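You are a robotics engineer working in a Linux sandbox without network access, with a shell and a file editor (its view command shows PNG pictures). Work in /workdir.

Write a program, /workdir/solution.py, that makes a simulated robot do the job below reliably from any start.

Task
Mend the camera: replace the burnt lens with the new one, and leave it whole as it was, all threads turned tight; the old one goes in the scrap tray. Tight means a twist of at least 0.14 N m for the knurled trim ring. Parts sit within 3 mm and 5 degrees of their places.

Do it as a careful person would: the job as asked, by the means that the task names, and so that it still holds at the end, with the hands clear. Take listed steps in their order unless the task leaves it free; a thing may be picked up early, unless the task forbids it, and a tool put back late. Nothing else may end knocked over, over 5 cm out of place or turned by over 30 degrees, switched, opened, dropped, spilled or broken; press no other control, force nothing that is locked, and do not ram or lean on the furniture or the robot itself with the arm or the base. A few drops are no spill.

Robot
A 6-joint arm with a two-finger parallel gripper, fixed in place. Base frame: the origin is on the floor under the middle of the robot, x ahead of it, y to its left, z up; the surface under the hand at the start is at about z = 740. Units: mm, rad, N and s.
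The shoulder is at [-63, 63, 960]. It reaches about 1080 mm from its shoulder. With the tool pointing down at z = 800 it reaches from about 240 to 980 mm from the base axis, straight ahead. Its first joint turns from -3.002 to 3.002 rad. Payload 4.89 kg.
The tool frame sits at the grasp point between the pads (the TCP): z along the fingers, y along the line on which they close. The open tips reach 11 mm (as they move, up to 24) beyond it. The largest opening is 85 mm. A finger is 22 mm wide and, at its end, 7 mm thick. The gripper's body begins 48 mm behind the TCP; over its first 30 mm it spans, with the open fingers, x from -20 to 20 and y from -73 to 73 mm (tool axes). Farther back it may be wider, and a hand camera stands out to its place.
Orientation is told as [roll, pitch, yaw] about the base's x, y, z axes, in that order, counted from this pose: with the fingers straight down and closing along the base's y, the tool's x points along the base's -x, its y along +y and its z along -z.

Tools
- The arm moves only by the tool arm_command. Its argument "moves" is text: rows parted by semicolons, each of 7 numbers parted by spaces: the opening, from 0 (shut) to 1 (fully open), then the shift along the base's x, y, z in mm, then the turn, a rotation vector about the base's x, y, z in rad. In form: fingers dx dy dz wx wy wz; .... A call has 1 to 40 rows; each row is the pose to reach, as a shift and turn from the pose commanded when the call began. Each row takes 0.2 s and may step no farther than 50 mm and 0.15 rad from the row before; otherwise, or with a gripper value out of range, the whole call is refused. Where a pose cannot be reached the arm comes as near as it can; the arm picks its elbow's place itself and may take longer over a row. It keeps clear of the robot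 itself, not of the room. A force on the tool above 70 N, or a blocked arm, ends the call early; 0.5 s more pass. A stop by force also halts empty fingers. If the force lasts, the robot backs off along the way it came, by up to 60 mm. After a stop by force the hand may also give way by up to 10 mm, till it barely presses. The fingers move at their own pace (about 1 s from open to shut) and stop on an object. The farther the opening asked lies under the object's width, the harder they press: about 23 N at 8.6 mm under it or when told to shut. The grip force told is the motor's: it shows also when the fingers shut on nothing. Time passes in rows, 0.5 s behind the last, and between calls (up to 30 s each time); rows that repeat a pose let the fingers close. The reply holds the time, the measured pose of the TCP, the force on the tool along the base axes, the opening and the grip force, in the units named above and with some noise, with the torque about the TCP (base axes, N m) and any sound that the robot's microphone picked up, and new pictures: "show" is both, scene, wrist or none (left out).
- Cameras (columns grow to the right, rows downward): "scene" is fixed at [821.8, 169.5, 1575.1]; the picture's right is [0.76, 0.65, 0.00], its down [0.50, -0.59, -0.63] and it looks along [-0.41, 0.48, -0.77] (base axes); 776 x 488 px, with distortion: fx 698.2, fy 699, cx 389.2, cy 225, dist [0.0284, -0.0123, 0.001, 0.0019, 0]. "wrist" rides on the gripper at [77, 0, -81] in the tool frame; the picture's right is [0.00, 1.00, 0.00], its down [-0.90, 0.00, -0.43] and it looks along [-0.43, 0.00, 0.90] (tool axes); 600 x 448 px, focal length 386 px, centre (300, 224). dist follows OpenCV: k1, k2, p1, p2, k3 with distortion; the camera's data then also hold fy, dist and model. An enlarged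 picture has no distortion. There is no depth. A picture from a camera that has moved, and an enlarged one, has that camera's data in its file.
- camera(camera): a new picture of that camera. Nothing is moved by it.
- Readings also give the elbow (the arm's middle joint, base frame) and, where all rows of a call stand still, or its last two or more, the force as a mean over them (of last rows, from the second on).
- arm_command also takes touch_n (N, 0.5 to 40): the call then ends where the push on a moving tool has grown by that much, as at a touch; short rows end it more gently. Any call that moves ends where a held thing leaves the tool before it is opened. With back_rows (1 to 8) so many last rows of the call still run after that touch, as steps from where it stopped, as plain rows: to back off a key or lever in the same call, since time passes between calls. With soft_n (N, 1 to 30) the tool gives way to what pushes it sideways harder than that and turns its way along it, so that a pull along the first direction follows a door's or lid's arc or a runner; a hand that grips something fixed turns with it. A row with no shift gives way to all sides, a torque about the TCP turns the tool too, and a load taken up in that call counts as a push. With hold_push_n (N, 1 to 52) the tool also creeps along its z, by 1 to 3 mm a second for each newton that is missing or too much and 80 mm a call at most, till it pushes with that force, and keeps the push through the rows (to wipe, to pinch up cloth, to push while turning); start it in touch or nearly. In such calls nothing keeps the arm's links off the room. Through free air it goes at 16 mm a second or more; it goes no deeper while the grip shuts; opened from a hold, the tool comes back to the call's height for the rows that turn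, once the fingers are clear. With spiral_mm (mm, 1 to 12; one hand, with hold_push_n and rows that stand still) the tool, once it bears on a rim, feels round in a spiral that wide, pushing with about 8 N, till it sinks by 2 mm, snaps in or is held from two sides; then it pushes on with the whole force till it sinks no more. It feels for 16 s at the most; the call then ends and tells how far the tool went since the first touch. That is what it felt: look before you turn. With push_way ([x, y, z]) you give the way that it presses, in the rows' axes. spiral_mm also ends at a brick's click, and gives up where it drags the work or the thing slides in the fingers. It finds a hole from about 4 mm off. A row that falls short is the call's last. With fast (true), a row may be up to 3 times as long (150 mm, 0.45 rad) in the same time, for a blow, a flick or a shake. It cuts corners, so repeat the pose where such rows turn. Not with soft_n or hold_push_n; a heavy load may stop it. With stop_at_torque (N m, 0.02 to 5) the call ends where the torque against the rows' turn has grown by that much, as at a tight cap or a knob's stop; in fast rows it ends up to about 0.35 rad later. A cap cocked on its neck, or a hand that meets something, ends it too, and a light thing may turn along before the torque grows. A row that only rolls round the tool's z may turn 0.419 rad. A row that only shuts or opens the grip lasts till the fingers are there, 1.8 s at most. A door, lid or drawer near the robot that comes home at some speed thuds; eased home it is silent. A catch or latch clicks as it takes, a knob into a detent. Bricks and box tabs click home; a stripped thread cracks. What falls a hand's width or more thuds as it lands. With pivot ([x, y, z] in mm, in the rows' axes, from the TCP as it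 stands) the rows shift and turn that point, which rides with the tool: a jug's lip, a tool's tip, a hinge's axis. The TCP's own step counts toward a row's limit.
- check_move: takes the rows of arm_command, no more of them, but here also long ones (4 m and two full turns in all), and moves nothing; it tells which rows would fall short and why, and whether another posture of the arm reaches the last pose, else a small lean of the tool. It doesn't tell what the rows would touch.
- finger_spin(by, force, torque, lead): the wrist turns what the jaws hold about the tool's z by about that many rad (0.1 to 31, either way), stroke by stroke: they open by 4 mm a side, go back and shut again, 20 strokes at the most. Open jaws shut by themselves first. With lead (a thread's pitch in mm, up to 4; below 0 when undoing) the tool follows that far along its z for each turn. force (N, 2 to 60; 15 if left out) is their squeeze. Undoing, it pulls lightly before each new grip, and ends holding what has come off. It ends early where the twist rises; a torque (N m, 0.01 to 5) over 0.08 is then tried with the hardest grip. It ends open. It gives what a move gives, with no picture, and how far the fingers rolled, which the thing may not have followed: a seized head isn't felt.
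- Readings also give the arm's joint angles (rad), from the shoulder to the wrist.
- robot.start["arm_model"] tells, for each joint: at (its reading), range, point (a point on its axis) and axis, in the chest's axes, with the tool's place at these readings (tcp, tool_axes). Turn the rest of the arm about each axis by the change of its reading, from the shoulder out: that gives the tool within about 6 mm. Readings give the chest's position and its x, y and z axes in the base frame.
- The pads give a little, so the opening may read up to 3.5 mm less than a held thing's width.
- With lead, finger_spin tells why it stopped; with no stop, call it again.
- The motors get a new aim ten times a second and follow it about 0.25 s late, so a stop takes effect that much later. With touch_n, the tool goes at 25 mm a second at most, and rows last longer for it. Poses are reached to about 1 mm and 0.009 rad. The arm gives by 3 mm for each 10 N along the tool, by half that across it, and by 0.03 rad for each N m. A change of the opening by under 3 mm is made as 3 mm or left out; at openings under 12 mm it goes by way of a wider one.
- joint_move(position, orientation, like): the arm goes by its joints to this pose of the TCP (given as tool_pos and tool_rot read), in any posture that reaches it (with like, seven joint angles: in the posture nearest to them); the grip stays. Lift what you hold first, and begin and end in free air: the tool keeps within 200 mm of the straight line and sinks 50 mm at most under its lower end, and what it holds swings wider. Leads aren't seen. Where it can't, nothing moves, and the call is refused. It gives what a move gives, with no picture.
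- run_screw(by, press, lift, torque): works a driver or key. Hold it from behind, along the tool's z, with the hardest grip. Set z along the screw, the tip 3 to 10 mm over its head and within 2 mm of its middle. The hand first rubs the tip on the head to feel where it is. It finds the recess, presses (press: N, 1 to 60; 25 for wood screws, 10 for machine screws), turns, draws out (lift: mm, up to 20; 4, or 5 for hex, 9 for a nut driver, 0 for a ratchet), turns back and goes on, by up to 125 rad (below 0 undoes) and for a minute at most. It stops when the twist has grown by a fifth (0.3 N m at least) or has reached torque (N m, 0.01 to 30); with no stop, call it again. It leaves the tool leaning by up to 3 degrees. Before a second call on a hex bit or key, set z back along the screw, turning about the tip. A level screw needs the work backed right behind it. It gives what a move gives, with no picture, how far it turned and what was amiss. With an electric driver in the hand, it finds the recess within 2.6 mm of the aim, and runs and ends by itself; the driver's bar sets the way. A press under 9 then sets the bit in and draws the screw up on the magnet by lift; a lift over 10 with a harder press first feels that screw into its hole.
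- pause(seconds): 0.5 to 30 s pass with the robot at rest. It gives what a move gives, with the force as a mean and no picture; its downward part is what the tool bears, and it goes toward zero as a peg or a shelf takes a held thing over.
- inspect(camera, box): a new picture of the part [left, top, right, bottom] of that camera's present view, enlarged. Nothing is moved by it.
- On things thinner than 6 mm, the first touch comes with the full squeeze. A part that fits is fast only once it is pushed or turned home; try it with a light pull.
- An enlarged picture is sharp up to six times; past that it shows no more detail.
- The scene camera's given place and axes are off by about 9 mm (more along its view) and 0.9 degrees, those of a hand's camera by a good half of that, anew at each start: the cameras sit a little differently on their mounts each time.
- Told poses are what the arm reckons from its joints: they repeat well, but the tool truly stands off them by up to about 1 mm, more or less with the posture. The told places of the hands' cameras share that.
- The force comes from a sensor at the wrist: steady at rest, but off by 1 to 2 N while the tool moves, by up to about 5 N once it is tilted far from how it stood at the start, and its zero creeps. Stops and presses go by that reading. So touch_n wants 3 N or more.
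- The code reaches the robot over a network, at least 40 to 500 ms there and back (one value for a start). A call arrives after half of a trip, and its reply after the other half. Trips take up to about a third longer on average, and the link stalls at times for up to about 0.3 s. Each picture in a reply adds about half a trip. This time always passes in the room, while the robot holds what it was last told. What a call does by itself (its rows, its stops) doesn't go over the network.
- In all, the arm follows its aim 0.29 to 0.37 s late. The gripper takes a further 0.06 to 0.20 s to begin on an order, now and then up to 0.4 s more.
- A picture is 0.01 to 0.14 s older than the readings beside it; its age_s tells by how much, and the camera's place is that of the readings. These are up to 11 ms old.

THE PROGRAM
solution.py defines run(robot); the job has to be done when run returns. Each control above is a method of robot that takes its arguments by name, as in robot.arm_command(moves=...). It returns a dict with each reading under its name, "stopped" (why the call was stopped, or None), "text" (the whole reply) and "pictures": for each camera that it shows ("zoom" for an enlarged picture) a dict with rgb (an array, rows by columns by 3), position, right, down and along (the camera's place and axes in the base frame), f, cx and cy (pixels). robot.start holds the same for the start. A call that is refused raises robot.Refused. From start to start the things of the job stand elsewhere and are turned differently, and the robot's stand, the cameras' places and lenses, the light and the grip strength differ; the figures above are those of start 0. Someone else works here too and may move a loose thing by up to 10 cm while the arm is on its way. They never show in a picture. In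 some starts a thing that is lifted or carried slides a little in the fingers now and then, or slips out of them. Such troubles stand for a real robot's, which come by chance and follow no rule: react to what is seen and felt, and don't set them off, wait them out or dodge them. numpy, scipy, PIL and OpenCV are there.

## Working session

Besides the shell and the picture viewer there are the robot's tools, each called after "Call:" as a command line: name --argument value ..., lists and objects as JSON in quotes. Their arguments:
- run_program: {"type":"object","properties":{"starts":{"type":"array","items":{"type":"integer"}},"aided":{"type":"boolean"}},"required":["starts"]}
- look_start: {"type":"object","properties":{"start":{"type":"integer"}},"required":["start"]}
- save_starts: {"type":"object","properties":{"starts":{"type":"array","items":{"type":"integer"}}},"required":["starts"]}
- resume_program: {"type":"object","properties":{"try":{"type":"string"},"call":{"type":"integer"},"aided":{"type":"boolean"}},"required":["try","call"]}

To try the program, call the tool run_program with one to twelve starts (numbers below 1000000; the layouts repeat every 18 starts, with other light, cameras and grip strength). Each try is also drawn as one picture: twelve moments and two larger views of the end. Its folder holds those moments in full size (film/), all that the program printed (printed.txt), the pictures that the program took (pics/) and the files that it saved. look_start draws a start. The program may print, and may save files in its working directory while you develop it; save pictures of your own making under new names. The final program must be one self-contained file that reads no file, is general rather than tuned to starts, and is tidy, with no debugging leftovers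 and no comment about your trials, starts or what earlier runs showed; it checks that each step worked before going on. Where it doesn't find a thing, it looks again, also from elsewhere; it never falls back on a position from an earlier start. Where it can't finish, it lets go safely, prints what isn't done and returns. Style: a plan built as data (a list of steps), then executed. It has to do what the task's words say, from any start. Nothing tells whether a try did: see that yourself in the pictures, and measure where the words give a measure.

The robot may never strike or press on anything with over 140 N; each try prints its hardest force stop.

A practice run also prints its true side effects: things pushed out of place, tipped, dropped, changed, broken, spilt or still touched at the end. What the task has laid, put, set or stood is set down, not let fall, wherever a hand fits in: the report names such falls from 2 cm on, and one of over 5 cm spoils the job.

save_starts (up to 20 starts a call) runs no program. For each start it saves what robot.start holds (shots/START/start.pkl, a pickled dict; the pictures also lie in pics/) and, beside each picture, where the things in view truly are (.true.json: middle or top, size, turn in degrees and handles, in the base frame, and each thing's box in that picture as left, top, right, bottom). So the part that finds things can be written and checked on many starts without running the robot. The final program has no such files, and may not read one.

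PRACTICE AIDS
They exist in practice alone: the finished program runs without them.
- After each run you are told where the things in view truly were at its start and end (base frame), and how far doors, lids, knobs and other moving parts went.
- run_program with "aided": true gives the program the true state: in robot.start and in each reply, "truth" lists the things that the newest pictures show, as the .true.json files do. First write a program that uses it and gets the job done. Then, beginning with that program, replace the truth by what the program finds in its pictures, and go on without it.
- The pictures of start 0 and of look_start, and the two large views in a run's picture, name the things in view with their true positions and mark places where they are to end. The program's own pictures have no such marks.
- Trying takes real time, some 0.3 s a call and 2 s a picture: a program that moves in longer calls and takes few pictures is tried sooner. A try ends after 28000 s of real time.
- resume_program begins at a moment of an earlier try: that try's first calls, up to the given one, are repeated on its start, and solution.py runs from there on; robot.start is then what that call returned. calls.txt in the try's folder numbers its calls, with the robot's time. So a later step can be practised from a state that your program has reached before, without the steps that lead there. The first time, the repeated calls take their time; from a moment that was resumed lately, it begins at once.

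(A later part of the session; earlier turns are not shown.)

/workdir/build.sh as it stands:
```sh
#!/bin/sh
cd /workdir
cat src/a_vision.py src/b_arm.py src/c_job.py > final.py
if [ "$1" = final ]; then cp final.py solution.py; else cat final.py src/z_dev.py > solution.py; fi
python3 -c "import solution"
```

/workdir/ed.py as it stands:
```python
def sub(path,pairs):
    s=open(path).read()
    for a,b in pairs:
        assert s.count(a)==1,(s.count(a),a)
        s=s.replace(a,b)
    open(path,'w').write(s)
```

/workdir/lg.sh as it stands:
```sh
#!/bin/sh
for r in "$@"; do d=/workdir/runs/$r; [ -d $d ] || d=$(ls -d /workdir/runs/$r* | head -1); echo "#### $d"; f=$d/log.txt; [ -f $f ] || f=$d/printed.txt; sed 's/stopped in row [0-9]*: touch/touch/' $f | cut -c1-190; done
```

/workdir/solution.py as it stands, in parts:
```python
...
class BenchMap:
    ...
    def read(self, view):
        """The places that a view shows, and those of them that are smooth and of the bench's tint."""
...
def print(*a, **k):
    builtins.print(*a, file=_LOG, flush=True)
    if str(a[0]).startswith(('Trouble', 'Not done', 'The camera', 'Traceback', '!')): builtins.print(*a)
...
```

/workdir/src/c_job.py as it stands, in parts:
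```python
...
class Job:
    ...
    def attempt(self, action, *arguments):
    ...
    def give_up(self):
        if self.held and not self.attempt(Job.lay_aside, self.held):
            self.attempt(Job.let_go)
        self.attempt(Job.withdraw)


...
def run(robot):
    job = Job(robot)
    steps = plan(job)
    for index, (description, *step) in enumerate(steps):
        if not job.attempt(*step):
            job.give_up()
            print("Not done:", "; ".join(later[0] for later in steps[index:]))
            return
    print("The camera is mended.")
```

```bash
cd /workdir && ./lg.sh 044_start69 | sed -n '/drop lamp ring/,$p' | head -70; ls runs/044_start69 | tail -30; sed -n '420,445p' runs/044_start69/calls.txt | cut -c1-260
```

```text
== drop lamp ring @400 t=741 cpu=78
   examine@404 lamp ring <432.3 542.8 740.1 y17 t0.0> q [0.88]  TRUE [432.0, 543.0] foot 740.0 yaw 17.0 tilt 0
   grip@409 lamp ring [-0.72 0.37 24.04] pitch 0.4 roll -0.0 q [0.92, 0.93] gap 36.8 gf 31.4 <432.5 543.0 754.5 y17 t0.2>  TRUE [433.0, 543.0] foot 754.0 yaw 17.0 tilt 0
   note@411 out of reach, approached as far as the arm can: row 14 (row 14: joint 3 at its end (1 is at the shoulder); short by 6.0 mm and 0.0 rad)
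! FELL lamp ring [34. 57.  0.] call 412
Trouble: test
   stock@412 lamp ring [640.  713.4 823.7] 84.8 0.0
   examine@421 lamp ring <656.2 770.0 740.0 y22 t0.0> q [0.92]  TRUE [656.0, 770.0] foot 740.0 yaw 52.0 tilt 0
! searched lamp ring 415 -> 421 <656.2 770.0 740.0 y22 t0.0> [ 46. 110.   5.]  TRUE [656.0, 770.0] foot 740.0 yaw 52.0 tilt 0
== drop lamp ring @421 t=771 cpu=84
== put the lamp ring back @421 t=771 cpu=84
   check_mounted@423 new lens <610.9 660.0 765.8 y-0 t0.0> q [0.88, 0.89]  TRUE [610.0, 659.0] foot 766.0 yaw 0.0 tilt 0
   note@425 out of reach, approached as far as the arm can: row 2 (row 2: joint 3 at its end (1 is at the shoulder); short by 16.0 mm and 0.0 rad)
   note@426 out of reach, approached as far as the arm can: row 2 (row 2: joint 3 at its end (1 is at the shoulder); short by 6.0 mm and 0.0 rad)
   examine@427 lamp ring <656.2 769.8 740.0 y22 t0.0> q [0.92]  TRUE [656.0, 770.0] foot 740.0 yaw 52.0 tilt 0
   note@428 out of reach, approached as far as the arm can: row 1 (row 1: joint 3 at its end (1 is at the shoulder); short by 29.0 mm and 0.0 rad)
   note@429 out of reach, approached as far as the arm can: row 1 (row 1: joint 3 at its end (1 is at the shoulder); short by 29.0 mm and 0.0 rad)
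   note@430 out of reach, approached as far as the arm can: row 1 (row 1: joint 3 at its end (1 is at the shoulder); short by 29.0 mm and 0.0 rad)
   note@431 out of reach, approached as far as the arm can: row 1 (row 1: joint 3 at its end (1 is at the shoulder); short by 29.0 mm and 0.0 rad)
   note@432 out of reach, approached as far as the arm can: row 1 (row 1: joint 3 at its end (1 is at the shoulder); short by 29.0 mm and 0.0 rad)
   note@433 out of reach, approached as far as the arm can: row 1 (row 1: joint 3 at its end (1 is at the shoulder); short by 29.0 mm and 0.0 rad)
   note@434 out of reach, approached as far as the arm can: row 1 (row 1: joint 3 at its end (1 is at the shoulder); short by 29.0 mm and 0.0 rad)
   note@435 out of reach, approached as far as the arm can: row 2 (row 2: joint 3 at its end (1 is at the shoulder); short by 3.0 mm and 0.0 rad)
   note@436 out of reach, approached as far as the arm can: row 3 (row 3: joint 3 at its end (1 is at the shoulder); short by 4.0 mm and 0.0 rad)
   note@437 out of reach, approached as far as the arm can: row 3 (row 3: joint 3 at its end (1 is at the shoulder); short by 4.0 mm and 0.0 rad)
   note@438 out of reach, approached as far as the arm can: row 4 (row 4: joint 3 at its end (1 is at the shoulder); short by 4.0 mm and 0.0 rad)
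   note@439 out of reach, approached as far as the arm can: row 1 (row 1: joint 3 at its end (1 is at the shoulder); short by 29.0 mm and 0.0 rad)
   note@440 out of reach, approached as far as the arm can: row 1 (row 1: joint 3 at its end (1 is at the shoulder); short by 29.0 mm and 0.0 rad)
   note@441 out of reach, approached as far as the arm can: row 1 (row 1: joint 3 at its end (1 is at the shoulder); short by 29.0 mm and 0.0 rad)
   note@442 out of reach, approached as far as the arm can: row 1 (row 1: joint 3 at its end (1 is at the shoulder); short by 29.0 mm and 0.0 rad)
   note@443 out of reach, approached as far as the arm can: row 1 (row 1: joint 3 at its end (1 is at the shoulder); short by 29.0 mm and 0.0 rad)
   note@444 out of reach, approached as far as the arm can: row 1 (row 1: joint 3 at its end (1 is at the shoulder); short by 29.0 mm and 0.0 rad)
   note@445 out of reach, approached as far as the arm can: row 1 (row 1: joint 3 at its end (1 is at the shoulder); short by 29.0 mm and 0.0 rad)
Trouble: the fingers have missed the lamp ring
   stock@447 None [640.3 743.2 808.9] 52.0 0.0
== put the lamp ring back @448 t=809 cpu=84
   check_mounted@451 new lens <610.8 660.1 765.7 y-0 t0.0> q [0.9, 0.9]  TRUE [610.0, 659.0] foot 766.0 yaw 0.0 tilt 0
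   note@453 out of reach, approached as far as the arm can: row 2 (row 2: joint 3 at its end (1 is at the shoulder); short by 15.0 mm and 0.0 rad)
   note@454 out of reach, approached as far as the arm can: row 2 (row 2: joint 3 at its end (1 is at the shoulder); short by 6.0 mm and 0.0 rad)
   examine@455 lamp ring <656.1 769.8 740.0 y22 t0.0> q [0.91]  TRUE [656.0, 770.0] foot 740.0 yaw 52.0 tilt 0
   note@456 out of reach, approached as far as the arm can: row 1 (row 1: joint 3 at its end (1 is at the shoulder); short by 29.0 mm and 0.0 rad)
   note@457 out of reach, approached as far as the arm can: row 1 (row 1: joint 3 at its end (1 is at the shoulder); short by 29.0 mm and 0.0 rad)
   note@458 out of reach, approached as far as the arm can: row 1 (row 1: joint 3 at its end (1 is at the shoulder); short by 29.0 mm and 0.0 rad)
   note@459 out of reach, approached as far as the arm can: row 1 (row 1: joint 3 at its end (1 is at the shoulder); short by 29.0 mm and 0.0 rad)
   note@460 out of reach, approached as far as the arm can: row 1 (row 1: joint 3 at its end (1 is at the shoulder); short by 29.0 mm and 0.0 rad)
   note@461 out of reach, approached as far as the arm can: row 1 (row 1: joint 3 at its end (1 is at the shoulder); short by 29.0 mm and 0.0 rad)
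   note@462 out of reach, approached as far as the arm can: row 1 (row 1: joint 3 at its end (1 is at the shoulder); short by 29.0 mm and 0.0 rad)
   note@463 out of reach, approached as far as the arm can: row 2 (row 2: joint 3 at its end (1 is at the shoulder); short by 4.0 mm and 0.0 rad)
   note@464 out of reach, approached as far as the arm can: row 3 (row 3: joint 3 at its end (1 is at the shoulder); short by 4.0 mm and 0.0 rad)
   note@465 out of reach, approached as far as the arm can: row 3 (row 3: joint 3 at its end (1 is at the shoulder); short by 4.0 mm and 0.0 rad)
   note@466 out of reach, approached as far as the arm can: row 4 (row 4: joint 3 at its end (1 is at the shoulder); short by 4.0 mm and 0.0 rad)
   note@467 out of reach, approached as far as the arm can: row 1 (row 1: joint 3 at its end (1 is at the shoulder); short by 29.0 mm and 0.0 rad)
   note@468 out of reach, approached as far as the arm can: row 1 (row 1: joint 3 at its end (1 is at the shoulder); short by 29.0 mm and 0.0 rad)
   note@469 out of reach, approached as far as the arm can: row 1 (row 1: joint 3 at its end (1 is at the shoulder); short by 29.0 mm and 0.0 rad)
   note@470 out of reach, approached as far as the arm can: row 1 (row 1: joint 3 at its end (1 is at the shoulder); short by 29.0 mm and 0.0 rad)
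   note@471 out of reach, approached as far as the arm can: row 1 (row 1: joint 3 at its end (1 is at the shoulder); short by 29.0 mm and 0.0 rad)
   note@472 out of reach, approached as far as the arm can: row 1 (row 1: joint 3 at its end (1 is at the shoulder); short by 30.0 mm and 0.0 rad)
   note@473 out of reach, approached as far as the arm can: row 1 (row 1: joint 3 at its end (1 is at the shoulder); short by 30.0 mm and 0.0 rad)
Trouble: the fingers have missed the lamp ring
   stock@475 None [640.3 743.7 808.1] 52.0 0.0
== put the lamp ring back @476 t=842 cpu=85
   check_mounted@479 new lens <610.9 659.7 765.7 y-0 t0.0> q [0.89, 0.9]  TRUE [610.0, 659.0] foot 766.0 yaw 0.0 tilt 0
   note@481 out of reach, approached as far as the arm can: row 2 (row 2: joint 3 at its end (1 is at the shoulder); short by 15.0 mm and 0.0 rad)
   note@482 out of reach, approached as far as the arm can: row 2 (row 2: joint 3 at its end (1 is at the shoulder); short by 6.0 mm and 0.0 rad)
   examine@483 lamp ring <656.2 770.2 740.0 y22 t0.0> q [0.91]  TRUE [656.0, 770.0] foot 740.0 yaw 52.0 tilt 0
   note@484 out of reach, approached as far as the arm can: row 1 (row 1: joint 3 at its end (1 is at the shoulder); short by 29.0 mm and 0.0 rad)
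   note@485 out of reach, approached as far as the arm can: row 1 (row 1: joint 3 at its end (1 is at the shoulder); short by 29.0 mm and 0.0 rad)
   note@486 out of reach, approached as far as the arm can: row 1 (row 1: joint 3 at its end (1 is at the shoulder); short by 29.0 mm and 0.0 rad)
   note@487 out of reach, approached as far as the arm can: row 1 (row 1: joint 3 at its end (1 is at the shoulder); short by 29.0 mm and 0.0 rad)
   note@488 out of reach, approached as far as the arm can: row 1 (row 1: joint 3 at its end (1 is at the shoulder); short by 29.0 mm and 0.0 rad)
v339.png
v343.png
v344.png
v356.png
v363.png
v374.png
v375.png
v376.png
v380.png
v386.png
v389.png
v391.png
v400.png
v404.png
v409.png
v420.png
v421.png
v423.png
v427.png
v451.png
v455.png
v479.png
v483.png
v507.png
v511.png
v535.png
v539.png
v563.png
v567.png
views.pkl
420 771.7 s camera
421 776.6 s inspect
422 778.5 s arm_command
423 778.7 s inspect
424 780.6 s arm_command
425 782.3 s arm_command
426 783.5 s arm_command
427 783.7 s inspect
428 785.0 s arm_command
429 786.3 s arm_command
430 787.3 s arm_command
431 788.3 s arm_command
432 789.3 s arm_command
433 790.3 s arm_command
434 791.3 s arm_command
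435 792.5 s arm_command
436 794.0 s arm_command
437 795.4 s arm_command
438 797.0 s arm_command
439 798.1 s arm_command
440 799.1 s arm_command
441 800.4 s arm_command
442 801.4 s arm_command
443 802.4 s arm_command
444 803.4 s arm_command
445 804.4 s arm_command
```

```bash
cd /workdir && ./lg.sh 044_start71 | sed -n '/FELL new lens \[ 32/,/FELL lamp/p' | head -70; ./lg.sh 044_start71 | sed -n '/FELL lamp/,$p' | head -30
```

```text
! FELL new lens [ 32. -22.   0.] call 241
Trouble: test
   stock@241 new lens [542.8 638.4 828.9] 84.6 0.0
   check_mounted@248 new lens None q [0.18, 0.13]  TRUE [573.0, 584.0] foot 735.0 yaw -11.0 tilt 106
   examine@249 new lens None q [0.11, 'F0.00', 0.23]  TRUE [573.0, 584.0] foot 735.0 yaw -11.0 tilt 106
   examine@253 new lens <562.0 586.1 752.8 y80 t107.5> q [0.33, 'F0.82']  TRUE [573.0, 584.0] foot 735.0 yaw -11.0 tilt 106
! searched new lens 244 -> 253 <562.0 586.1 752.8 y80 t107.5> [ 63. -76.   9.]  TRUE [573.0, 584.0] foot 735.0 yaw -11.0 tilt 106
== drop new lens @253 t=549 cpu=70
== drop new lens @253 t=549 cpu=70
   examine@257 new lens <562.2 586.3 752.9 y79 t105.4> q [0.18, 'F0.54', 0.54]  TRUE [573.0, 584.0] foot 735.0 yaw -11.0 tilt 106
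   grip@266 new lens [-9.45 -0.10 17.11] pitch 91.1 roll 0.0 q [0.58, 0.72] gap 24.2 gf 40.7 <562.8 586.2 768.0 y79 t107.2>  TRUE [573.0, 584.0] foot 750.0 yaw -12.0 tilt 106
   spot@270 [474.55, 404.75, 739.97]
   grip@271 new lens [-10.32 -0.03 17.11] pitch 91.1 roll 0.0 q [0.76, 0.76] gap 24.2 gf 40.9 <480.7 412.8 800.5 y-37 t90.8>  TRUE [474.0, 404.0] foot 788.0 yaw 162.0 tilt 90
   stop@273 stopped in row 15: the held thing left the tool [474.3, 404.8, 817.9] [5.4, -0.3, 1.2] 10.5
Trouble: the part has slipped out of the fingers
   stock@273 new lens [474.3 404.8 817.9] 10.5 0.0
   examine@282 new lens <556.3 417.4 753.7 y-90 t105.8> q [0.22, 'F0.66', 0.32]  TRUE [545.0, 418.0] foot 735.0 yaw 179.0 tilt 106
! searched new lens 276 -> 282 <556.3 417.4 753.7 y-90 t105.8> [  34. -242.   11.]  TRUE [545.0, 418.0] foot 735.0 yaw 179.0 tilt 106
== drop new lens @282 t=604 cpu=79
   examine@286 new lens <556.7 417.8 752.9 y-90 t105.2> q [0.19, 'F0.55', 0.66]  TRUE [545.0, 418.0] foot 735.0 yaw 179.0 tilt 106
   grip@296 new lens [-9.07 0.28 17.21] pitch 91.3 roll -0.0 q [0.54, 0.76] gap 24.2 gf 40.8 <555.9 418.3 768.2 y-90 t107.2>  TRUE [545.0, 418.0] foot 750.0 yaw -180.0 tilt 107
   spot@300 [474.55, 404.75, 739.97]
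   grip@301 new lens [-9.36 -0.21 17.21] pitch 91.3 roll -0.0 q [0.77, 0.77] gap 24.2 gf 40.8 <480.4 412.0 800.6 y-38 t91.2>  TRUE [473.0, 403.0] foot 788.0 yaw -94.0 tilt 91
   stop@305 touch [474.2, 404.7, 761.4] [4.7, -0.2, 2.3] 24.2
   release@305 new lens [ -49.1 -252.9    6.7]
   examine@313 new lens <462.4 406.2 739.9 y-14 t0.0> q [0.79, 'F0.40', 0.78]  TRUE [462.0, 406.0] foot 740.0 yaw -14.0 tilt 0
   grip@319 new lens [0.14 -0.29 33.13] pitch -0.1 roll 0.0 q [0.8, 0.8] gap 14.0 gf 40.7 <462.5 406.1 755.0 y-14 t0.1>  TRUE [462.0, 406.0] foot 755.0 yaw -15.0 tilt 0
! FELL new lens [-40.   9.   0.] call 322
Trouble: test
   stock@322 new lens [470.9 669.1 831.7] 85.0 0.0
   check_mounted@329 new lens None q [0.19, 0.17]  TRUE [467.0, 780.0] foot 735.0 yaw 168.0 tilt 106
   examine@330 new lens None q [0.14, 'F0.00', 0.22]  TRUE [467.0, 780.0] foot 735.0 yaw 168.0 tilt 106
   examine@334 new lens <478.1 776.8 754.1 y-15 t107.5> q [0.15, 'F0.70', 0.34]  TRUE [467.0, 780.0] foot 735.0 yaw 168.0 tilt 106
! searched new lens 325 -> 334 <478.1 776.8 754.1 y-15 t107.5> [-44. 120.  11.]  TRUE [467.0, 780.0] foot 735.0 yaw 168.0 tilt 106
== drop new lens @334 t=708 cpu=93
== put the new lens in @334 t=708 cpu=93
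   examine@338 new lens <478.1 778.0 753.1 y-12 t105.2> q [0.16, 'F0.56', 0.56]  TRUE [467.0, 780.0] foot 735.0 yaw 168.0 tilt 106
   grip@348 new lens [-10.08 0.06 17.10] pitch 91.6 roll 0.0 q [0.54, 0.7] gap 24.2 gf 40.8 <477.9 778.2 767.9 y-12 t107.3>  TRUE [467.0, 780.0] foot 749.0 yaw 168.0 tilt 107
   spot@352 [474.55, 404.75, 739.97]
   grip@353 new lens [-9.93 -0.03 18.72] pitch 95.1 roll 0.0 q [0.2, 0.84] gap 24.2 gf 40.8 <480.5 412.4 799.7 y53 t95.0>  TRUE [473.0, 404.0] foot 785.0 yaw -128.0 tilt 95
   stop@357 touch [474.9, 404.6, 761.7] [5.0, 0.1, 3.0] 24.2
   release@357 new lens [ -49.6 -252.6    5.9]
   examine@365 new lens <458.8 407.9 739.8 y-11 t0.0> q [0.77, 'F0.40', 0.79]  TRUE [458.0, 408.0] foot 740.0 yaw -11.0 tilt 0
   grip@372 new lens [-0.47 0.07 33.09] pitch 0.1 roll 0.0 q [0.81, 0.81] gap 13.7 gf 40.7 <459.0 408.1 754.6 y-11 t0.1>  TRUE [459.0, 408.0] foot 755.0 yaw -11.0 tilt 0
   grip@375 new lens [0.06 -0.31 33.09] pitch 0.1 roll 0.0 q [0.82, 0.82] gap 13.7 gf 40.4 <510.7 659.7 788.7 y0 t0.1>  TRUE [510.0, 660.0] foot 789.0 yaw 0.0 tilt 0
   lined@376 True ahead -0.71 side -0.19 foot 34.5
   grip@377 new lens [-0.44 -0.00 33.09] pitch 0.1 roll 0.0 q [0.81, 0.81] gap 13.7 gf 40.7 <510.5 659.7 774.5 y-0 t0.0>  TRUE [510.0, 659.0] foot 775.0 yaw 0.0 tilt 0
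   lined@377 True ahead -0.22 side 0.11 foot 34.5
   stop@379 touch [510.4, 659.6, 798.9] [-1.1, 0.2, 1.7] 13.7
   release@379 new lens [-0.1  0.1 25.8]
   check_mounted@382 new lens <510.7 659.5 765.8 y0 t0.0> q [0.87, 0.87]  TRUE [510.0, 659.0] foot 766.0 yaw 0.0 tilt 0
== drop lamp ring @382 t=812 cpu=99
   examine@387 lamp ring <603.4 492.0 740.0 y0 t0.0> q [0.88]  TRUE [603.0, 492.0] foot 740.0 yaw 0.0 tilt 0
   grip@392 lamp ring [-0.03 -0.07 24.30] pitch 0.2 roll -0.0 q [0.93, 0.93] gap 37.4 gf 36.2 <604.2 492.2 755.0 y0 t0.2>  TRUE [604.0, 492.0] foot 755.0 yaw 0.0 tilt 0
! FELL lamp ring [-143.  105.    1.] call 395
! FELL lamp ring [-143.  105.    1.] call 395
Trouble: test
   stock@395 lamp ring [367.6 764.2 842.2] 85.0 0.1
   examine@403 lamp ring None q [0.07, 'F0.16', 0.17]  TRUE [387.0, 773.0] foot 733.0 yaw 18.0 tilt 63
   examine@404 lamp ring None q [0.13, 'F0.29', 0.17]  TRUE [387.0, 773.0] foot 733.0 yaw 18.0 tilt 63
   examine@405 lamp ring None q [0.18, 'F0.22', 0.29]  TRUE [387.0, 773.0] foot 733.0 yaw 18.0 tilt 63
   examine@406 lamp ring None q [0.17, 'F0.28', 0.22]  TRUE [387.0, 773.0] foot 733.0 yaw 18.0 tilt 63
   examine@407 lamp ring None q [0.18, 'F0.17', 0.19]  TRUE [387.0, 773.0] foot 733.0 yaw 18.0 tilt 63
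   examine@408 lamp ring None q [0.16, 'F0.17', 0.19]  TRUE [387.0, 773.0] foot 733.0 yaw 18.0 tilt 63
   examine@409 lamp ring None q [0.17, 'F0.18', 0.42]  TRUE [387.0, 773.0] foot 733.0 yaw 18.0 tilt 63
   examine@410 lamp ring None q [0.16, 'F0.22', 0.17]  TRUE [387.0, 773.0] foot 733.0 yaw 18.0 tilt 63
   examine@411 lamp ring None q [0.15, 'F0.15', 0.32]  TRUE [387.0, 773.0] foot 733.0 yaw 18.0 tilt 63
   examine@412 lamp ring None q [0.09, 'F0.26', 0.05]  TRUE [387.0, 773.0] foot 733.0 yaw 18.0 tilt 63
   examine@413 lamp ring None q [0.13, 'F0.23', 0.25]  TRUE [387.0, 773.0] foot 733.0 yaw 18.0 tilt 63
   examine@414 lamp ring None q [0.11, 'F0.26', 0.22]  TRUE [387.0, 773.0] foot 733.0 yaw 18.0 tilt 63
   examine@418 lamp ring None q [0.08, 'F0.13', 0.08]  TRUE [387.0, 773.0] foot 733.0 yaw 18.0 tilt 63
   examine@419 lamp ring None q [0.17, 'F0.31', 0.2]  TRUE [387.0, 773.0] foot 733.0 yaw 18.0 tilt 63
   examine@420 lamp ring None q [0.16, 'F0.17', 0.24]  TRUE [387.0, 773.0] foot 733.0 yaw 18.0 tilt 63
   examine@421 lamp ring None q [0.15, 'F0.16', 0.23]  TRUE [387.0, 773.0] foot 733.0 yaw 18.0 tilt 63
   examine@422 lamp ring None q [0.15, 'F0.13', 0.2]  TRUE [387.0, 773.0] foot 733.0 yaw 18.0 tilt 63
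   examine@423 lamp ring None q [0.18, 'F0.19', 0.21]  TRUE [387.0, 773.0] foot 733.0 yaw 18.0 tilt 63
   examine@424 lamp ring None q [0.17, 'F0.14', 0.27]  TRUE [387.0, 773.0] foot 733.0 yaw 18.0 tilt 63
   examine@425 lamp ring None q [0.16, 'F0.16', 0.24]  TRUE [387.0, 773.0] foot 733.0 yaw 18.0 tilt 63
   examine@426 lamp ring None q [0.14, 'F0.18', 0.32]  TRUE [387.0, 773.0] foot 733.0 yaw 18.0 tilt 63
   examine@427 lamp ring None q [0.12, 'F0.11', 0.03]  TRUE [387.0, 773.0] foot 733.0 yaw 18.0 tilt 63
   examine@428 lamp ring None q [0.1, 'F0.21', 0.16]  TRUE [387.0, 773.0] foot 733.0 yaw 18.0 tilt 63
   examine@429 lamp ring None q [0.14, 'F0.19', 0.18]  TRUE [387.0, 773.0] foot 733.0 yaw 18.0 tilt 63
   examine@433 lamp ring None q [0.08, 'F0.10', 0.16]  TRUE [387.0, 773.0] foot 733.0 yaw 18.0 tilt 63
   examine@434 lamp ring None q [0.17, 'F0.20', 0.22]  TRUE [387.0, 773.0] foot 733.0 yaw 18.0 tilt 63
   examine@435 lamp ring None q [0.07, 'F0.07', 0.09]  TRUE [387.0, 773.0] foot 733.0 yaw 18.0 tilt 63
```

```bash
cd /workdir && ./build.sh final && python3 - <<'E'
import ast,re,collections
s=open('solution.py').read(); t=ast.parse(s)
defs=[]
for n in ast.walk(t):
    if isinstance(n,(ast.FunctionDef,ast.ClassDef)): defs.append(n.name)
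    if isinstance(n,(ast.Import,ast.ImportFrom)): defs+= [a.asname or a.name for a in n.names]
for n in t.body:
    if isinstance(n,ast.Assign):
        defs+=[x.id for x in ast.walk(n.targets[0]) if isinstance(x,ast.Name)]
for n in ast.walk(t):
    if isinstance(n,ast.Attribute) and isinstance(n.ctx,ast.Store): defs.append(n.attr)
    if isinstance(n,ast.AnnAssign): defs.append(n.target.id)
loads=collections.Counter([n.id for n in ast.walk(t) if isinstance(n,ast.Name) and isinstance(n.ctx,ast.Load)]+[n.attr for n in ast.walk(t) if isinstance(n,ast.Attribute) and isinstance(n.ctx,ast.Load)])
print('never read:',sorted({d for d in defs if not loads[d]}))
for f in ast.walk(t):
    if isinstance(f,ast.FunctionDef):
        st={n.id for n in ast.walk(f) if isinstance(n,ast.Name) and isinstance(n.ctx,ast.Store)}|{a.arg for a in f.args.args}
        ld={n.id for n in ast.walk(f) if isinstance(n,ast.Name) and isinstance(n.ctx,ast.Load)}
        u=st-ld-{'_','self'}
        if u: print(f.name,u)
print('long', [i+1 for i,l in enumerate(s.split('\n')) if len(l)>120 or l!=l.rstrip()])
print(re.findall(r'.*(?:truth|open\(|pickle|debug|TODO|print\().*',s))
print(len(s.split('\n')))
E
diff <(cat src_035/{a_vision,b_arm,c_job}.py) solution.py | grep -c '^[<>]'
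```

```text
never read: ['__init__', 'run']
run {'description'}
long []
['                print("Trouble:", trouble)', '            print("Not done:", "; ".join(later[0] for later in steps[index:]))', '    print("The camera is mended.")']
1576
409
```

```bash
cd /workdir && python3 - <<'E'
from ed import sub
sub('src/c_job.py',[
('''    for index, (description, *step) in enumerate(steps):
        if not job.attempt(*step):
            job.give_up()
            print("Not done:", "; ".join(later[0] for later in steps[index:]))
''','''    for index, (_, action, *arguments) in enumerate(steps):
        if not job.attempt(action, *arguments):
            job.give_up()
            print("Not done:", "; ".join(description for description, *_ in steps[index:]))
'''),
])
E
./build.sh && cp -r src src_045 && tail -5 final.py
```

```text
        if not job.attempt(action, *arguments):
            job.give_up()
            print("Not done:", "; ".join(description for description, *_ in steps[index:]))
            return
    print("The camera is mended.")
```

Call:
run_program --starts '[200,201,202,203,204,205,206,207,208,209,210,211]' --aided false

```text
start 200: the program ran to its end; ended at 549 s after 278 calls; force stops 0; side effects: none; picture: runs/045_start200/film.png
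truly, at the start (base frame, mm): new lens middle [490.0, 611.0, 752.0], turned -134.0 degrees; lamp ring middle [510.0, 710.0, 776.0], turned 0.0 degrees; clear dome middle [510.0, 710.0, 792.0], turned 0.0 degrees; knurled trim ring middle [510.0, 710.0, 774.0], turned 0.0 degrees; burnt lens middle [510.0, 710.0, 778.0], turned 0.0 degrees; wdc scrap top [373.0, 632.0, 744.0], turned 163.0 degrees
truly, at the end (base frame, mm): new lens middle [510.0, 710.0, 778.0], turned -180.0 degrees; lamp ring middle [510.0, 710.0, 776.0], turned 0.0 degrees; clear dome middle [510.0, 710.0, 792.0], turned -1.0 degrees; knurled trim ring middle [510.0, 710.0, 774.0], turned -1.0 degrees; burnt lens middle [373.0, 631.0, 756.0], turned 0.0 degrees; wdc scrap top [373.0, 632.0, 744.0], turned 163.0 degrees; scrap tray middle [373.0, 632.0, 753.0], turned 163.0 degrees; switch plate middle [160.0, 720.0, 756.0], turned 0.0 degrees; plate holder middle [160.0, 720.0, 747.0], turned 0.0 degrees; camera parts holder middle [695.0, 730.0, 743.0], turned 0.0 degrees; leaflet middle [569.0, 976.0, 873.0], turned -1.0 degrees
The camera is mended.

start 201: the program ran to its end; ended at 610 s after 294 calls; force stops 0; side effects: none; picture: runs/045_start201/film.png
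truly, at the start (base frame, mm): new lens middle [723.0, 554.0, 752.0], turned -93.0 degrees; lamp ring middle [660.0, 660.0, 776.0], turned 0.0 degrees; clear dome middle [660.0, 660.0, 792.0], turned 0.0 degrees; knurled trim ring middle [660.0, 660.0, 774.0], turned 0.0 degrees; burnt lens middle [660.0, 660.0, 778.0], turned 0.0 degrees; wdc scrap top [567.0, 510.0, 744.0], turned -9.0 degrees; scrap tray middle [567.0, 510.0, 753.0], turned -9.0 degrees; keypad board middle [310.0, 590.0, 764.0], turned 0.0 degrees
truly, at the end (base frame, mm): new lens middle [660.0, 660.0, 778.0], turned -90.0 degrees; lamp ring middle [660.0, 660.0, 776.0], turned 0.0 degrees; clear dome middle [660.0, 660.0, 792.0], turned 1.0 degrees; knurled trim ring middle [660.0, 660.0, 774.0], turned -1.0 degrees; burnt lens middle [566.0, 509.0, 756.0], turned 0.0 degrees; wdc scrap top [567.0, 510.0, 744.0], turned -9.0 degrees; scrap tray middle [567.0, 510.0, 753.0], turned -9.0 degrees; keypad board middle [310.0, 590.0, 764.0], turned 0.0 degrees; switch plate middle [310.0, 670.0, 756.0], turned 0.0 degrees; plate holder middle [310.0, 670.0, 747.0], turned 0.0 degrees; camera parts holder middle [845.0, 680.0, 743.0], turned 0.0 degrees; leaflet middle [727.0, 933.0, 873.0], turned 3.0 degrees
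The camera is mended.

start 202: the program ran to its end; ended at 595 s after 304 calls; force stops 0; side effects: none; picture: runs/045_start202/film.png
truly, at the start (base frame, mm): new lens middle [480.0, 579.0, 752.0], turned -25.0 degrees; lamp ring middle [610.0, 660.0, 776.0], turned 0.0 degrees; clear dome middle [610.0, 660.0, 792.0], turned 0.0 degrees; knurled trim ring middle [610.0, 660.0, 774.0], turned 0.0 degrees; burnt lens middle [610.0, 660.0, 778.0], turned 0.0 degrees; wdc scrap top [440.0, 710.0, 744.0], turned 0.0 degrees
truly, at the end (base frame, mm): new lens middle [610.0, 660.0, 778.0], turned 0.0 degrees; lamp ring middle [610.0, 660.0, 776.0], turned 0.0 degrees; clear dome middle [611.0, 660.0, 792.0], turned 0.0 degrees; knurled trim ring middle [610.0, 660.0, 774.0], turned -1.0 degrees; burnt lens middle [440.0, 709.0, 756.0], turned 15.0 degrees; wdc scrap top [440.0, 710.0, 744.0], turned 0.0 degrees; scrap tray middle [440.0, 710.0, 753.0], turned 0.0 degrees; keypad board middle [260.0, 590.0, 764.0], turned 0.0 degrees; switch plate middle [260.0, 670.0, 756.0], turned 0.0 degrees; plate holder middle [260.0, 670.0, 747.0], turned 0.0 degrees; volume knob middle [260.0, 745.0, 753.0], turned 0.0 degrees; camera parts holder middle [795.0, 680.0, 743.0], turned 0.0 degrees; leaflet middle [646.0, 931.0, 873.0], turned -2.0 degrees
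The camera is mended.

start 203: the program ran to its end; ended at 567 s after 283 calls; force stops 0; side effects: none; picture: runs/045_start203/film.png
truly, at the start (base frame, mm): new lens middle [482.0, 611.0, 752.0], turned 90.0 degrees; lamp ring middle [560.0, 710.0, 776.0], turned 0.0 degrees; clear dome middle [560.0, 710.0, 792.0], turned 0.0 degrees; knurled trim ring middle [560.0, 710.0, 774.0], turned 0.0 degrees; burnt lens middle [560.0, 710.0, 778.0], turned 0.0 degrees; wdc scrap top [381.0, 677.0, 744.0], turned 14.0 degrees; scrap tray middle [381.0, 677.0, 753.0], turned 14.0 degrees; keypad board middle [210.0, 640.0, 764.0], turned 0.0 degrees
truly, at the end (base frame, mm): new lens middle [560.0, 710.0, 778.0], turned 90.0 degrees; lamp ring middle [560.0, 710.0, 776.0], turned 0.0 degrees; clear dome middle [560.0, 710.0, 792.0], turned 0.0 degrees; knurled trim ring middle [560.0, 710.0, 774.0], turned -1.0 degrees; burnt lens middle [381.0, 676.0, 756.0], turned 0.0 degrees; wdc scrap top [381.0, 677.0, 744.0], turned 14.0 degrees; scrap tray middle [381.0, 677.0, 753.0], turned 14.0 degrees; keypad board middle [210.0, 640.0, 764.0], turned 0.0 degrees; switch plate middle [210.0, 720.0, 756.0], turned 0.0 degrees; plate holder middle [210.0, 720.0, 747.0], turned 0.0 degrees; camera parts holder middle [745.0, 730.0, 743.0], turned 0.0 degrees; volume knob middle [210.0, 795.0, 753.0], turned 0.0 degrees; leaflet middle [631.0, 965.0, 873.0], turned 0.0 degrees
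The camera is mended.

start 204: the program ran to its end; ended at 637 s after 280 calls; force stops 0; side effects: none; picture: runs/045_start204/film.png
truly, at the start (base frame, mm): new lens middle [487.0, 571.0, 752.0], turned -121.0 degrees; lamp ring middle [560.0, 660.0, 776.0], turned 0.0 degrees; clear dome middle [560.0, 660.0, 792.0], turned 0.0 degrees; knurled trim ring middle [560.0, 660.0, 774.0], turned 0.0 degrees; burnt lens middle [560.0, 660.0, 778.0], turned 0.0 degrees; wdc scrap top [390.0, 710.0, 744.0], turned 0.0 degrees; keypad board middle [210.0, 590.0, 764.0], turned 0.0 degrees; switch plate middle [210.0, 670.0, 756.0], turned 0.0 degrees
truly, at the end (base frame, mm): new lens middle [560.0, 660.0, 778.0], turned -180.0 degrees; lamp ring middle [561.0, 660.0, 776.0], turned 0.0 degrees; clear dome middle [560.0, 660.0, 792.0], turned -1.0 degrees; knurled trim ring middle [560.0, 660.0, 774.0], turned -1.0 degrees; burnt lens middle [389.0, 709.0, 756.0], turned 0.0 degrees; wdc scrap top [390.0, 710.0, 744.0], turned 0.0 degrees; scrap tray middle [390.0, 710.0, 753.0], turned 0.0 degrees; keypad board middle [210.0, 590.0, 764.0], turned 0.0 degrees; switch plate middle [210.0, 670.0, 756.0], turned 0.0 degrees; plate holder middle [210.0, 670.0, 747.0], turned 0.0 degrees; camera parts holder middle [745.0, 680.0, 743.0], turned 0.0 degrees; volume knob middle [210.0, 745.0, 753.0], turned 0.0 degrees; leaflet middle [672.0, 922.0, 873.0], turned 2.0 degrees
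The camera is mended.

start 205: the program ran to its end; ended at 541 s after 268 calls; force stops 0; side effects: none; picture: runs/045_start205/film.png
truly, at the start (base frame, mm): new lens middle [500.0, 754.0, 752.0], turned 169.0 degrees; lamp ring middle [510.0, 660.0, 776.0], turned 0.0 degrees; clear dome middle [510.0, 660.0, 792.0], turned 0.0 degrees; knurled trim ring middle [510.0, 660.0, 774.0], turned 0.0 degrees; burnt lens middle [510.0, 660.0, 778.0], turned 0.0 degrees; wdc scrap top [340.0, 710.0, 744.0], turned 0.0 degrees; keypad board middle [160.0, 590.0, 764.0], turned 0.0 degrees
truly, at the end (base frame, mm): new lens middle [510.0, 660.0, 778.0], turned -180.0 degrees; lamp ring middle [510.0, 660.0, 776.0], turned 0.0 degrees; clear dome middle [510.0, 660.0, 792.0], turned -1.0 degrees; knurled trim ring middle [510.0, 660.0, 774.0], turned -2.0 degrees; burnt lens middle [340.0, 710.0, 756.0], turned 0.0 degrees; wdc scrap top [340.0, 710.0, 744.0], turned 0.0 degrees; scrap tray middle [340.0, 710.0, 753.0], turned 0.0 degrees; keypad board middle [160.0, 590.0, 764.0], turned 0.0 degrees; switch plate middle [160.0, 670.0, 756.0], turned 0.0 degrees; plate holder middle [160.0, 670.0, 747.0], turned 0.0 degrees; camera parts holder middle [695.0, 680.0, 743.0], turned 0.0 degrees; volume knob middle [160.0, 745.0, 753.0], turned 0.0 degrees; leaflet middle [553.0, 914.0, 873.0], turned 0.0 degrees
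The camera is mended.

start 206: the program ran to its end; ended at 549 s after 289 calls; force stops 0; side effects: none; picture: runs/045_start206/film.png
truly, at the start (base frame, mm): new lens middle [493.0, 746.0, 752.0], turned -95.0 degrees; lamp ring middle [610.0, 660.0, 776.0], turned 0.0 degrees; clear dome middle [610.0, 660.0, 792.0], turned 0.0 degrees; knurled trim ring middle [610.0, 660.0, 774.0], turned 0.0 degrees; burnt lens middle [610.0, 660.0, 778.0], turned 0.0 degrees; wdc scrap top [463.0, 513.0, 744.0], turned 170.0 degrees; scrap tray middle [463.0, 513.0, 753.0], turned 170.0 degrees; keypad board middle [260.0, 590.0, 764.0], turned 0.0 degrees; switch plate middle [260.0, 670.0, 756.0], turned 0.0 degrees; plate holder middle [260.0, 670.0, 747.0], turned 0.0 degrees
truly, at the end (base frame, mm): new lens middle [610.0, 660.0, 778.0], turned -90.0 degrees; lamp ring middle [610.0, 661.0, 776.0], turned 0.0 degrees; clear dome middle [610.0, 660.0, 792.0], turned -1.0 degrees; knurled trim ring middle [610.0, 660.0, 774.0], turned -1.0 degrees; burnt lens middle [463.0, 512.0, 756.0], turned 0.0 degrees; wdc scrap top [463.0, 513.0, 744.0], turned 170.0 degrees; scrap tray middle [463.0, 513.0, 753.0], turned 170.0 degrees; keypad board middle [260.0, 590.0, 764.0], turned 0.0 degrees; switch plate middle [260.0, 670.0, 756.0], turned 0.0 degrees; plate holder middle [260.0, 670.0, 747.0], turned 0.0 degrees; volume knob middle [260.0, 745.0, 753.0], turned 0.0 degrees; camera parts holder middle [795.0, 680.0, 743.0], turned 0.0 degrees; leaflet middle [600.0, 933.0, 873.0], turned 1.0 degrees
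The camera is mended.

start 207: the program ran to its end; ended at 543 s after 264 calls; force stops 0; side effects: none; picture: runs/045_start207/film.png
truly, at the start (base frame, mm): new lens middle [597.0, 494.0, 752.0], turned 146.0 degrees; lamp ring middle [610.0, 660.0, 776.0], turned 0.0 degrees; clear dome middle [610.0, 660.0, 792.0], turned 0.0 degrees; knurled trim ring middle [610.0, 660.0, 774.0], turned 0.0 degrees; burnt lens middle [610.0, 660.0, 778.0], turned 0.0 degrees; wdc scrap top [435.0, 580.0, 744.0], turned 71.0 degrees; keypad board middle [260.0, 590.0, 764.0], turned 0.0 degrees; scrap tray middle [435.0, 580.0, 753.0], turned 71.0 degrees; switch plate middle [260.0, 670.0, 756.0], turned 0.0 degrees; plate holder middle [260.0, 670.0, 747.0], turned 0.0 degrees
truly, at the end (base frame, mm): new lens middle [610.0, 660.0, 778.0], turned 90.0 degrees; lamp ring middle [610.0, 660.0, 776.0], turned 0.0 degrees; clear dome middle [610.0, 660.0, 792.0], turned 0.0 degrees; knurled trim ring middle [610.0, 660.0, 774.0], turned -1.0 degrees; burnt lens middle [434.0, 579.0, 756.0], turned -15.0 degrees; wdc scrap top [435.0, 580.0, 744.0], turned 71.0 degrees; scrap tray middle [435.0, 580.0, 753.0], turned 71.0 degrees; keypad board middle [260.0, 590.0, 764.0], turned 0.0 degrees; switch plate middle [260.0, 670.0, 756.0], turned 0.0 degrees; plate holder middle [260.0, 670.0, 747.0], turned 0.0 degrees; volume knob middle [260.0, 745.0, 753.0], turned 0.0 degrees; camera parts holder middle [795.0, 680.0, 743.0], turned 0.0 degrees; leaflet middle [717.0, 926.0, 873.0], turned 0.0 degrees
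The camera is mended.

start 208: the program ran to its end; ended at 619 s after 274 calls; force stops 0; side effects: none; picture: runs/045_start208/film.png
truly, at the start (base frame, mm): new lens middle [564.0, 591.0, 752.0], turned 56.0 degrees; lamp ring middle [610.0, 660.0, 776.0], turned 0.0 degrees; clear dome middle [610.0, 660.0, 792.0], turned 0.0 degrees; knurled trim ring middle [610.0, 660.0, 774.0], turned 0.0 degrees; burnt lens middle [610.0, 660.0, 778.0], turned 0.0 degrees; wdc scrap top [444.0, 588.0, 744.0], turned -91.0 degrees; scrap tray middle [444.0, 588.0, 753.0], turned -91.0 degrees; keypad board middle [260.0, 590.0, 764.0], turned 0.0 degrees; switch plate middle [260.0, 670.0, 756.0], turned 0.0 degrees; plate holder middle [260.0, 670.0, 747.0], turned 0.0 degrees; volume knob middle [260.0, 745.0, 753.0], turned 0.0 degrees
truly, at the end (base frame, mm): new lens middle [610.0, 660.0, 778.0], turned -1.0 degrees; lamp ring middle [610.0, 660.0, 776.0], turned 0.0 degrees; clear dome middle [610.0, 660.0, 792.0], turned 0.0 degrees; knurled trim ring middle [610.0, 660.0, 774.0], turned 0.0 degrees; burnt lens middle [444.0, 587.0, 756.0], turned 0.0 degrees; wdc scrap top [444.0, 588.0, 744.0], turned -91.0 degrees; scrap tray middle [444.0, 588.0, 753.0], turned -91.0 degrees; keypad board middle [260.0, 590.0, 764.0], turned 0.0 degrees; switch plate middle [260.0, 670.0, 756.0], turned 0.0 degrees; plate holder middle [260.0, 670.0, 747.0], turned 0.0 degrees; camera parts holder middle [795.0, 680.0, 743.0], turned 0.0 degrees; leaflet middle [656.0, 925.0, 873.0], turned 1.0 degrees
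The camera is mended.

start 209: the program ran to its end; ended at 530 s after 276 calls; force stops 0; side effects: none; picture: runs/045_start209/film.png
truly, at the start (base frame, mm): new lens middle [404.0, 533.0, 752.0], turned -22.0 degrees; lamp ring middle [560.0, 660.0, 776.0], turned 0.0 degrees; clear dome middle [560.0, 660.0, 792.0], turned 0.0 degrees; knurled trim ring middle [560.0, 660.0, 774.0], turned 0.0 degrees; burnt lens middle [560.0, 660.0, 778.0], turned 0.0 degrees; wdc scrap top [390.0, 710.0, 744.0], turned 0.0 degrees; keypad board middle [210.0, 590.0, 764.0], turned 0.0 degrees; scrap tray middle [390.0, 710.0, 753.0], turned 0.0 degrees; switch plate middle [210.0, 670.0, 756.0], turned 0.0 degrees; plate holder middle [210.0, 670.0, 747.0], turned 0.0 degrees; volume knob middle [210.0, 745.0, 753.0], turned 0.0 degrees
truly, at the end (base frame, mm): new lens middle [560.0, 660.0, 778.0], turned 0.0 degrees; lamp ring middle [560.0, 660.0, 776.0], turned 1.0 degrees; clear dome middle [561.0, 660.0, 792.0], turned 0.0 degrees; knurled trim ring middle [560.0, 660.0, 774.0], turned -1.0 degrees; burnt lens middle [389.0, 710.0, 756.0], turned 0.0 degrees; wdc scrap top [390.0, 710.0, 744.0], turned 0.0 degrees; scrap tray middle [390.0, 710.0, 753.0], turned 0.0 degrees; keypad board middle [210.0, 590.0, 764.0], turned 0.0 degrees; switch plate middle [210.0, 670.0, 756.0], turned 0.0 degrees; plate holder middle [210.0, 670.0, 747.0], turned 0.0 degrees; camera parts holder middle [745.0, 680.0, 743.0], turned 0.0 degrees; volume knob middle [210.0, 745.0, 753.0], turned 0.0 degrees; leaflet middle [654.0, 917.0, 873.0], turned 0.0 degrees
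The camera is mended.

start 210: the program ran to its end; ended at 628 s after 315 calls; force stops 0; side effects: none; picture: runs/045_start210/film.png
truly, at the start (base frame, mm): new lens middle [448.0, 565.0, 752.0], turned -166.0 degrees; lamp ring middle [610.0, 660.0, 776.0], turned 0.0 degrees; clear dome middle [610.0, 660.0, 792.0], turned 0.0 degrees; knurled trim ring middle [610.0, 660.0, 774.0], turned 0.0 degrees; burnt lens middle [610.0, 660.0, 778.0], turned 0.0 degrees; wdc scrap top [440.0, 710.0, 744.0], turned 0.0 degrees; keypad case middle [80.0, 650.0, 750.0], turned 0.0 degrees; keypad board middle [260.0, 590.0, 764.0], turned 0.0 degrees; switch plate middle [260.0, 670.0, 756.0], turned 0.0 degrees; plate holder middle [260.0, 670.0, 747.0], turned 0.0 degrees; volume knob middle [260.0, 745.0, 753.0], turned 0.0 degrees
truly, at the end (base frame, mm): new lens middle [610.0, 660.0, 778.0], turned 180.0 degrees; lamp ring middle [610.0, 660.0, 776.0], turned 0.0 degrees; clear dome middle [610.0, 660.0, 792.0], turned -3.0 degrees; knurled trim ring middle [610.0, 660.0, 774.0], turned -1.0 degrees; burnt lens middle [440.0, 709.0, 756.0], turned 0.0 degrees; wdc scrap top [440.0, 710.0, 744.0], turned 0.0 degrees; scrap tray middle [440.0, 710.0, 753.0], turned 0.0 degrees; keypad board middle [260.0, 590.0, 764.0], turned 0.0 degrees; switch plate middle [260.0, 670.0, 756.0], turned 0.0 degrees; plate holder middle [260.0, 670.0, 747.0], turned 0.0 degrees; volume knob middle [260.0, 745.0, 753.0], turned 0.0 degrees; camera parts holder middle [795.0, 680.0, 743.0], turned 0.0 degrees; leaflet middle [597.0, 937.0, 873.0], turned -4.0 degrees
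Trouble: the dome does not sit right
The camera is mended.

start 211: the program ran to its end; ended at 562 s after 289 calls; force stops 0; side effects: none; picture: runs/045_start211/film.png
truly, at the start (base frame, mm): new lens middle [479.0, 511.0, 752.0], turned -144.0 degrees; lamp ring middle [610.0, 660.0, 776.0], turned 0.0 degrees; clear dome middle [610.0, 660.0, 792.0], turned 0.0 degrees; knurled trim ring middle [610.0, 660.0, 774.0], turned 0.0 degrees; burnt lens middle [610.0, 660.0, 778.0], turned 0.0 degrees; wdc scrap top [443.0, 630.0, 744.0], turned 88.0 degrees; keypad case middle [80.0, 650.0, 750.0], turned 0.0 degrees; keypad board middle [260.0, 590.0, 764.0], turned 0.0 degrees; switch plate middle [260.0, 670.0, 756.0], turned 0.0 degrees; plate holder middle [260.0, 670.0, 747.0], turned 0.0 degrees; volume knob middle [260.0, 745.0, 753.0], turned 0.0 degrees
truly, at the end (base frame, mm): new lens middle [610.0, 660.0, 778.0], turned -179.0 degrees; lamp ring middle [610.0, 659.0, 776.0], turned 0.0 degrees; clear dome middle [611.0, 659.0, 792.0], turned -1.0 degrees; knurled trim ring middle [610.0, 660.0, 774.0], turned -3.0 degrees; burnt lens middle [443.0, 629.0, 756.0], turned 0.0 degrees; wdc scrap top [443.0, 630.0, 744.0], turned 88.0 degrees; scrap tray middle [443.0, 630.0, 753.0], turned 88.0 degrees; keypad board middle [260.0, 590.0, 764.0], turned 0.0 degrees; switch plate middle [260.0, 670.0, 756.0], turned 0.0 degrees; plate holder middle [260.0, 670.0, 747.0], turned 0.0 degrees; camera parts holder middle [795.0, 680.0, 743.0], turned 0.0 degrees; leaflet middle [701.0, 927.0, 873.0], turned -2.0 degrees
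The camera is mended.
```

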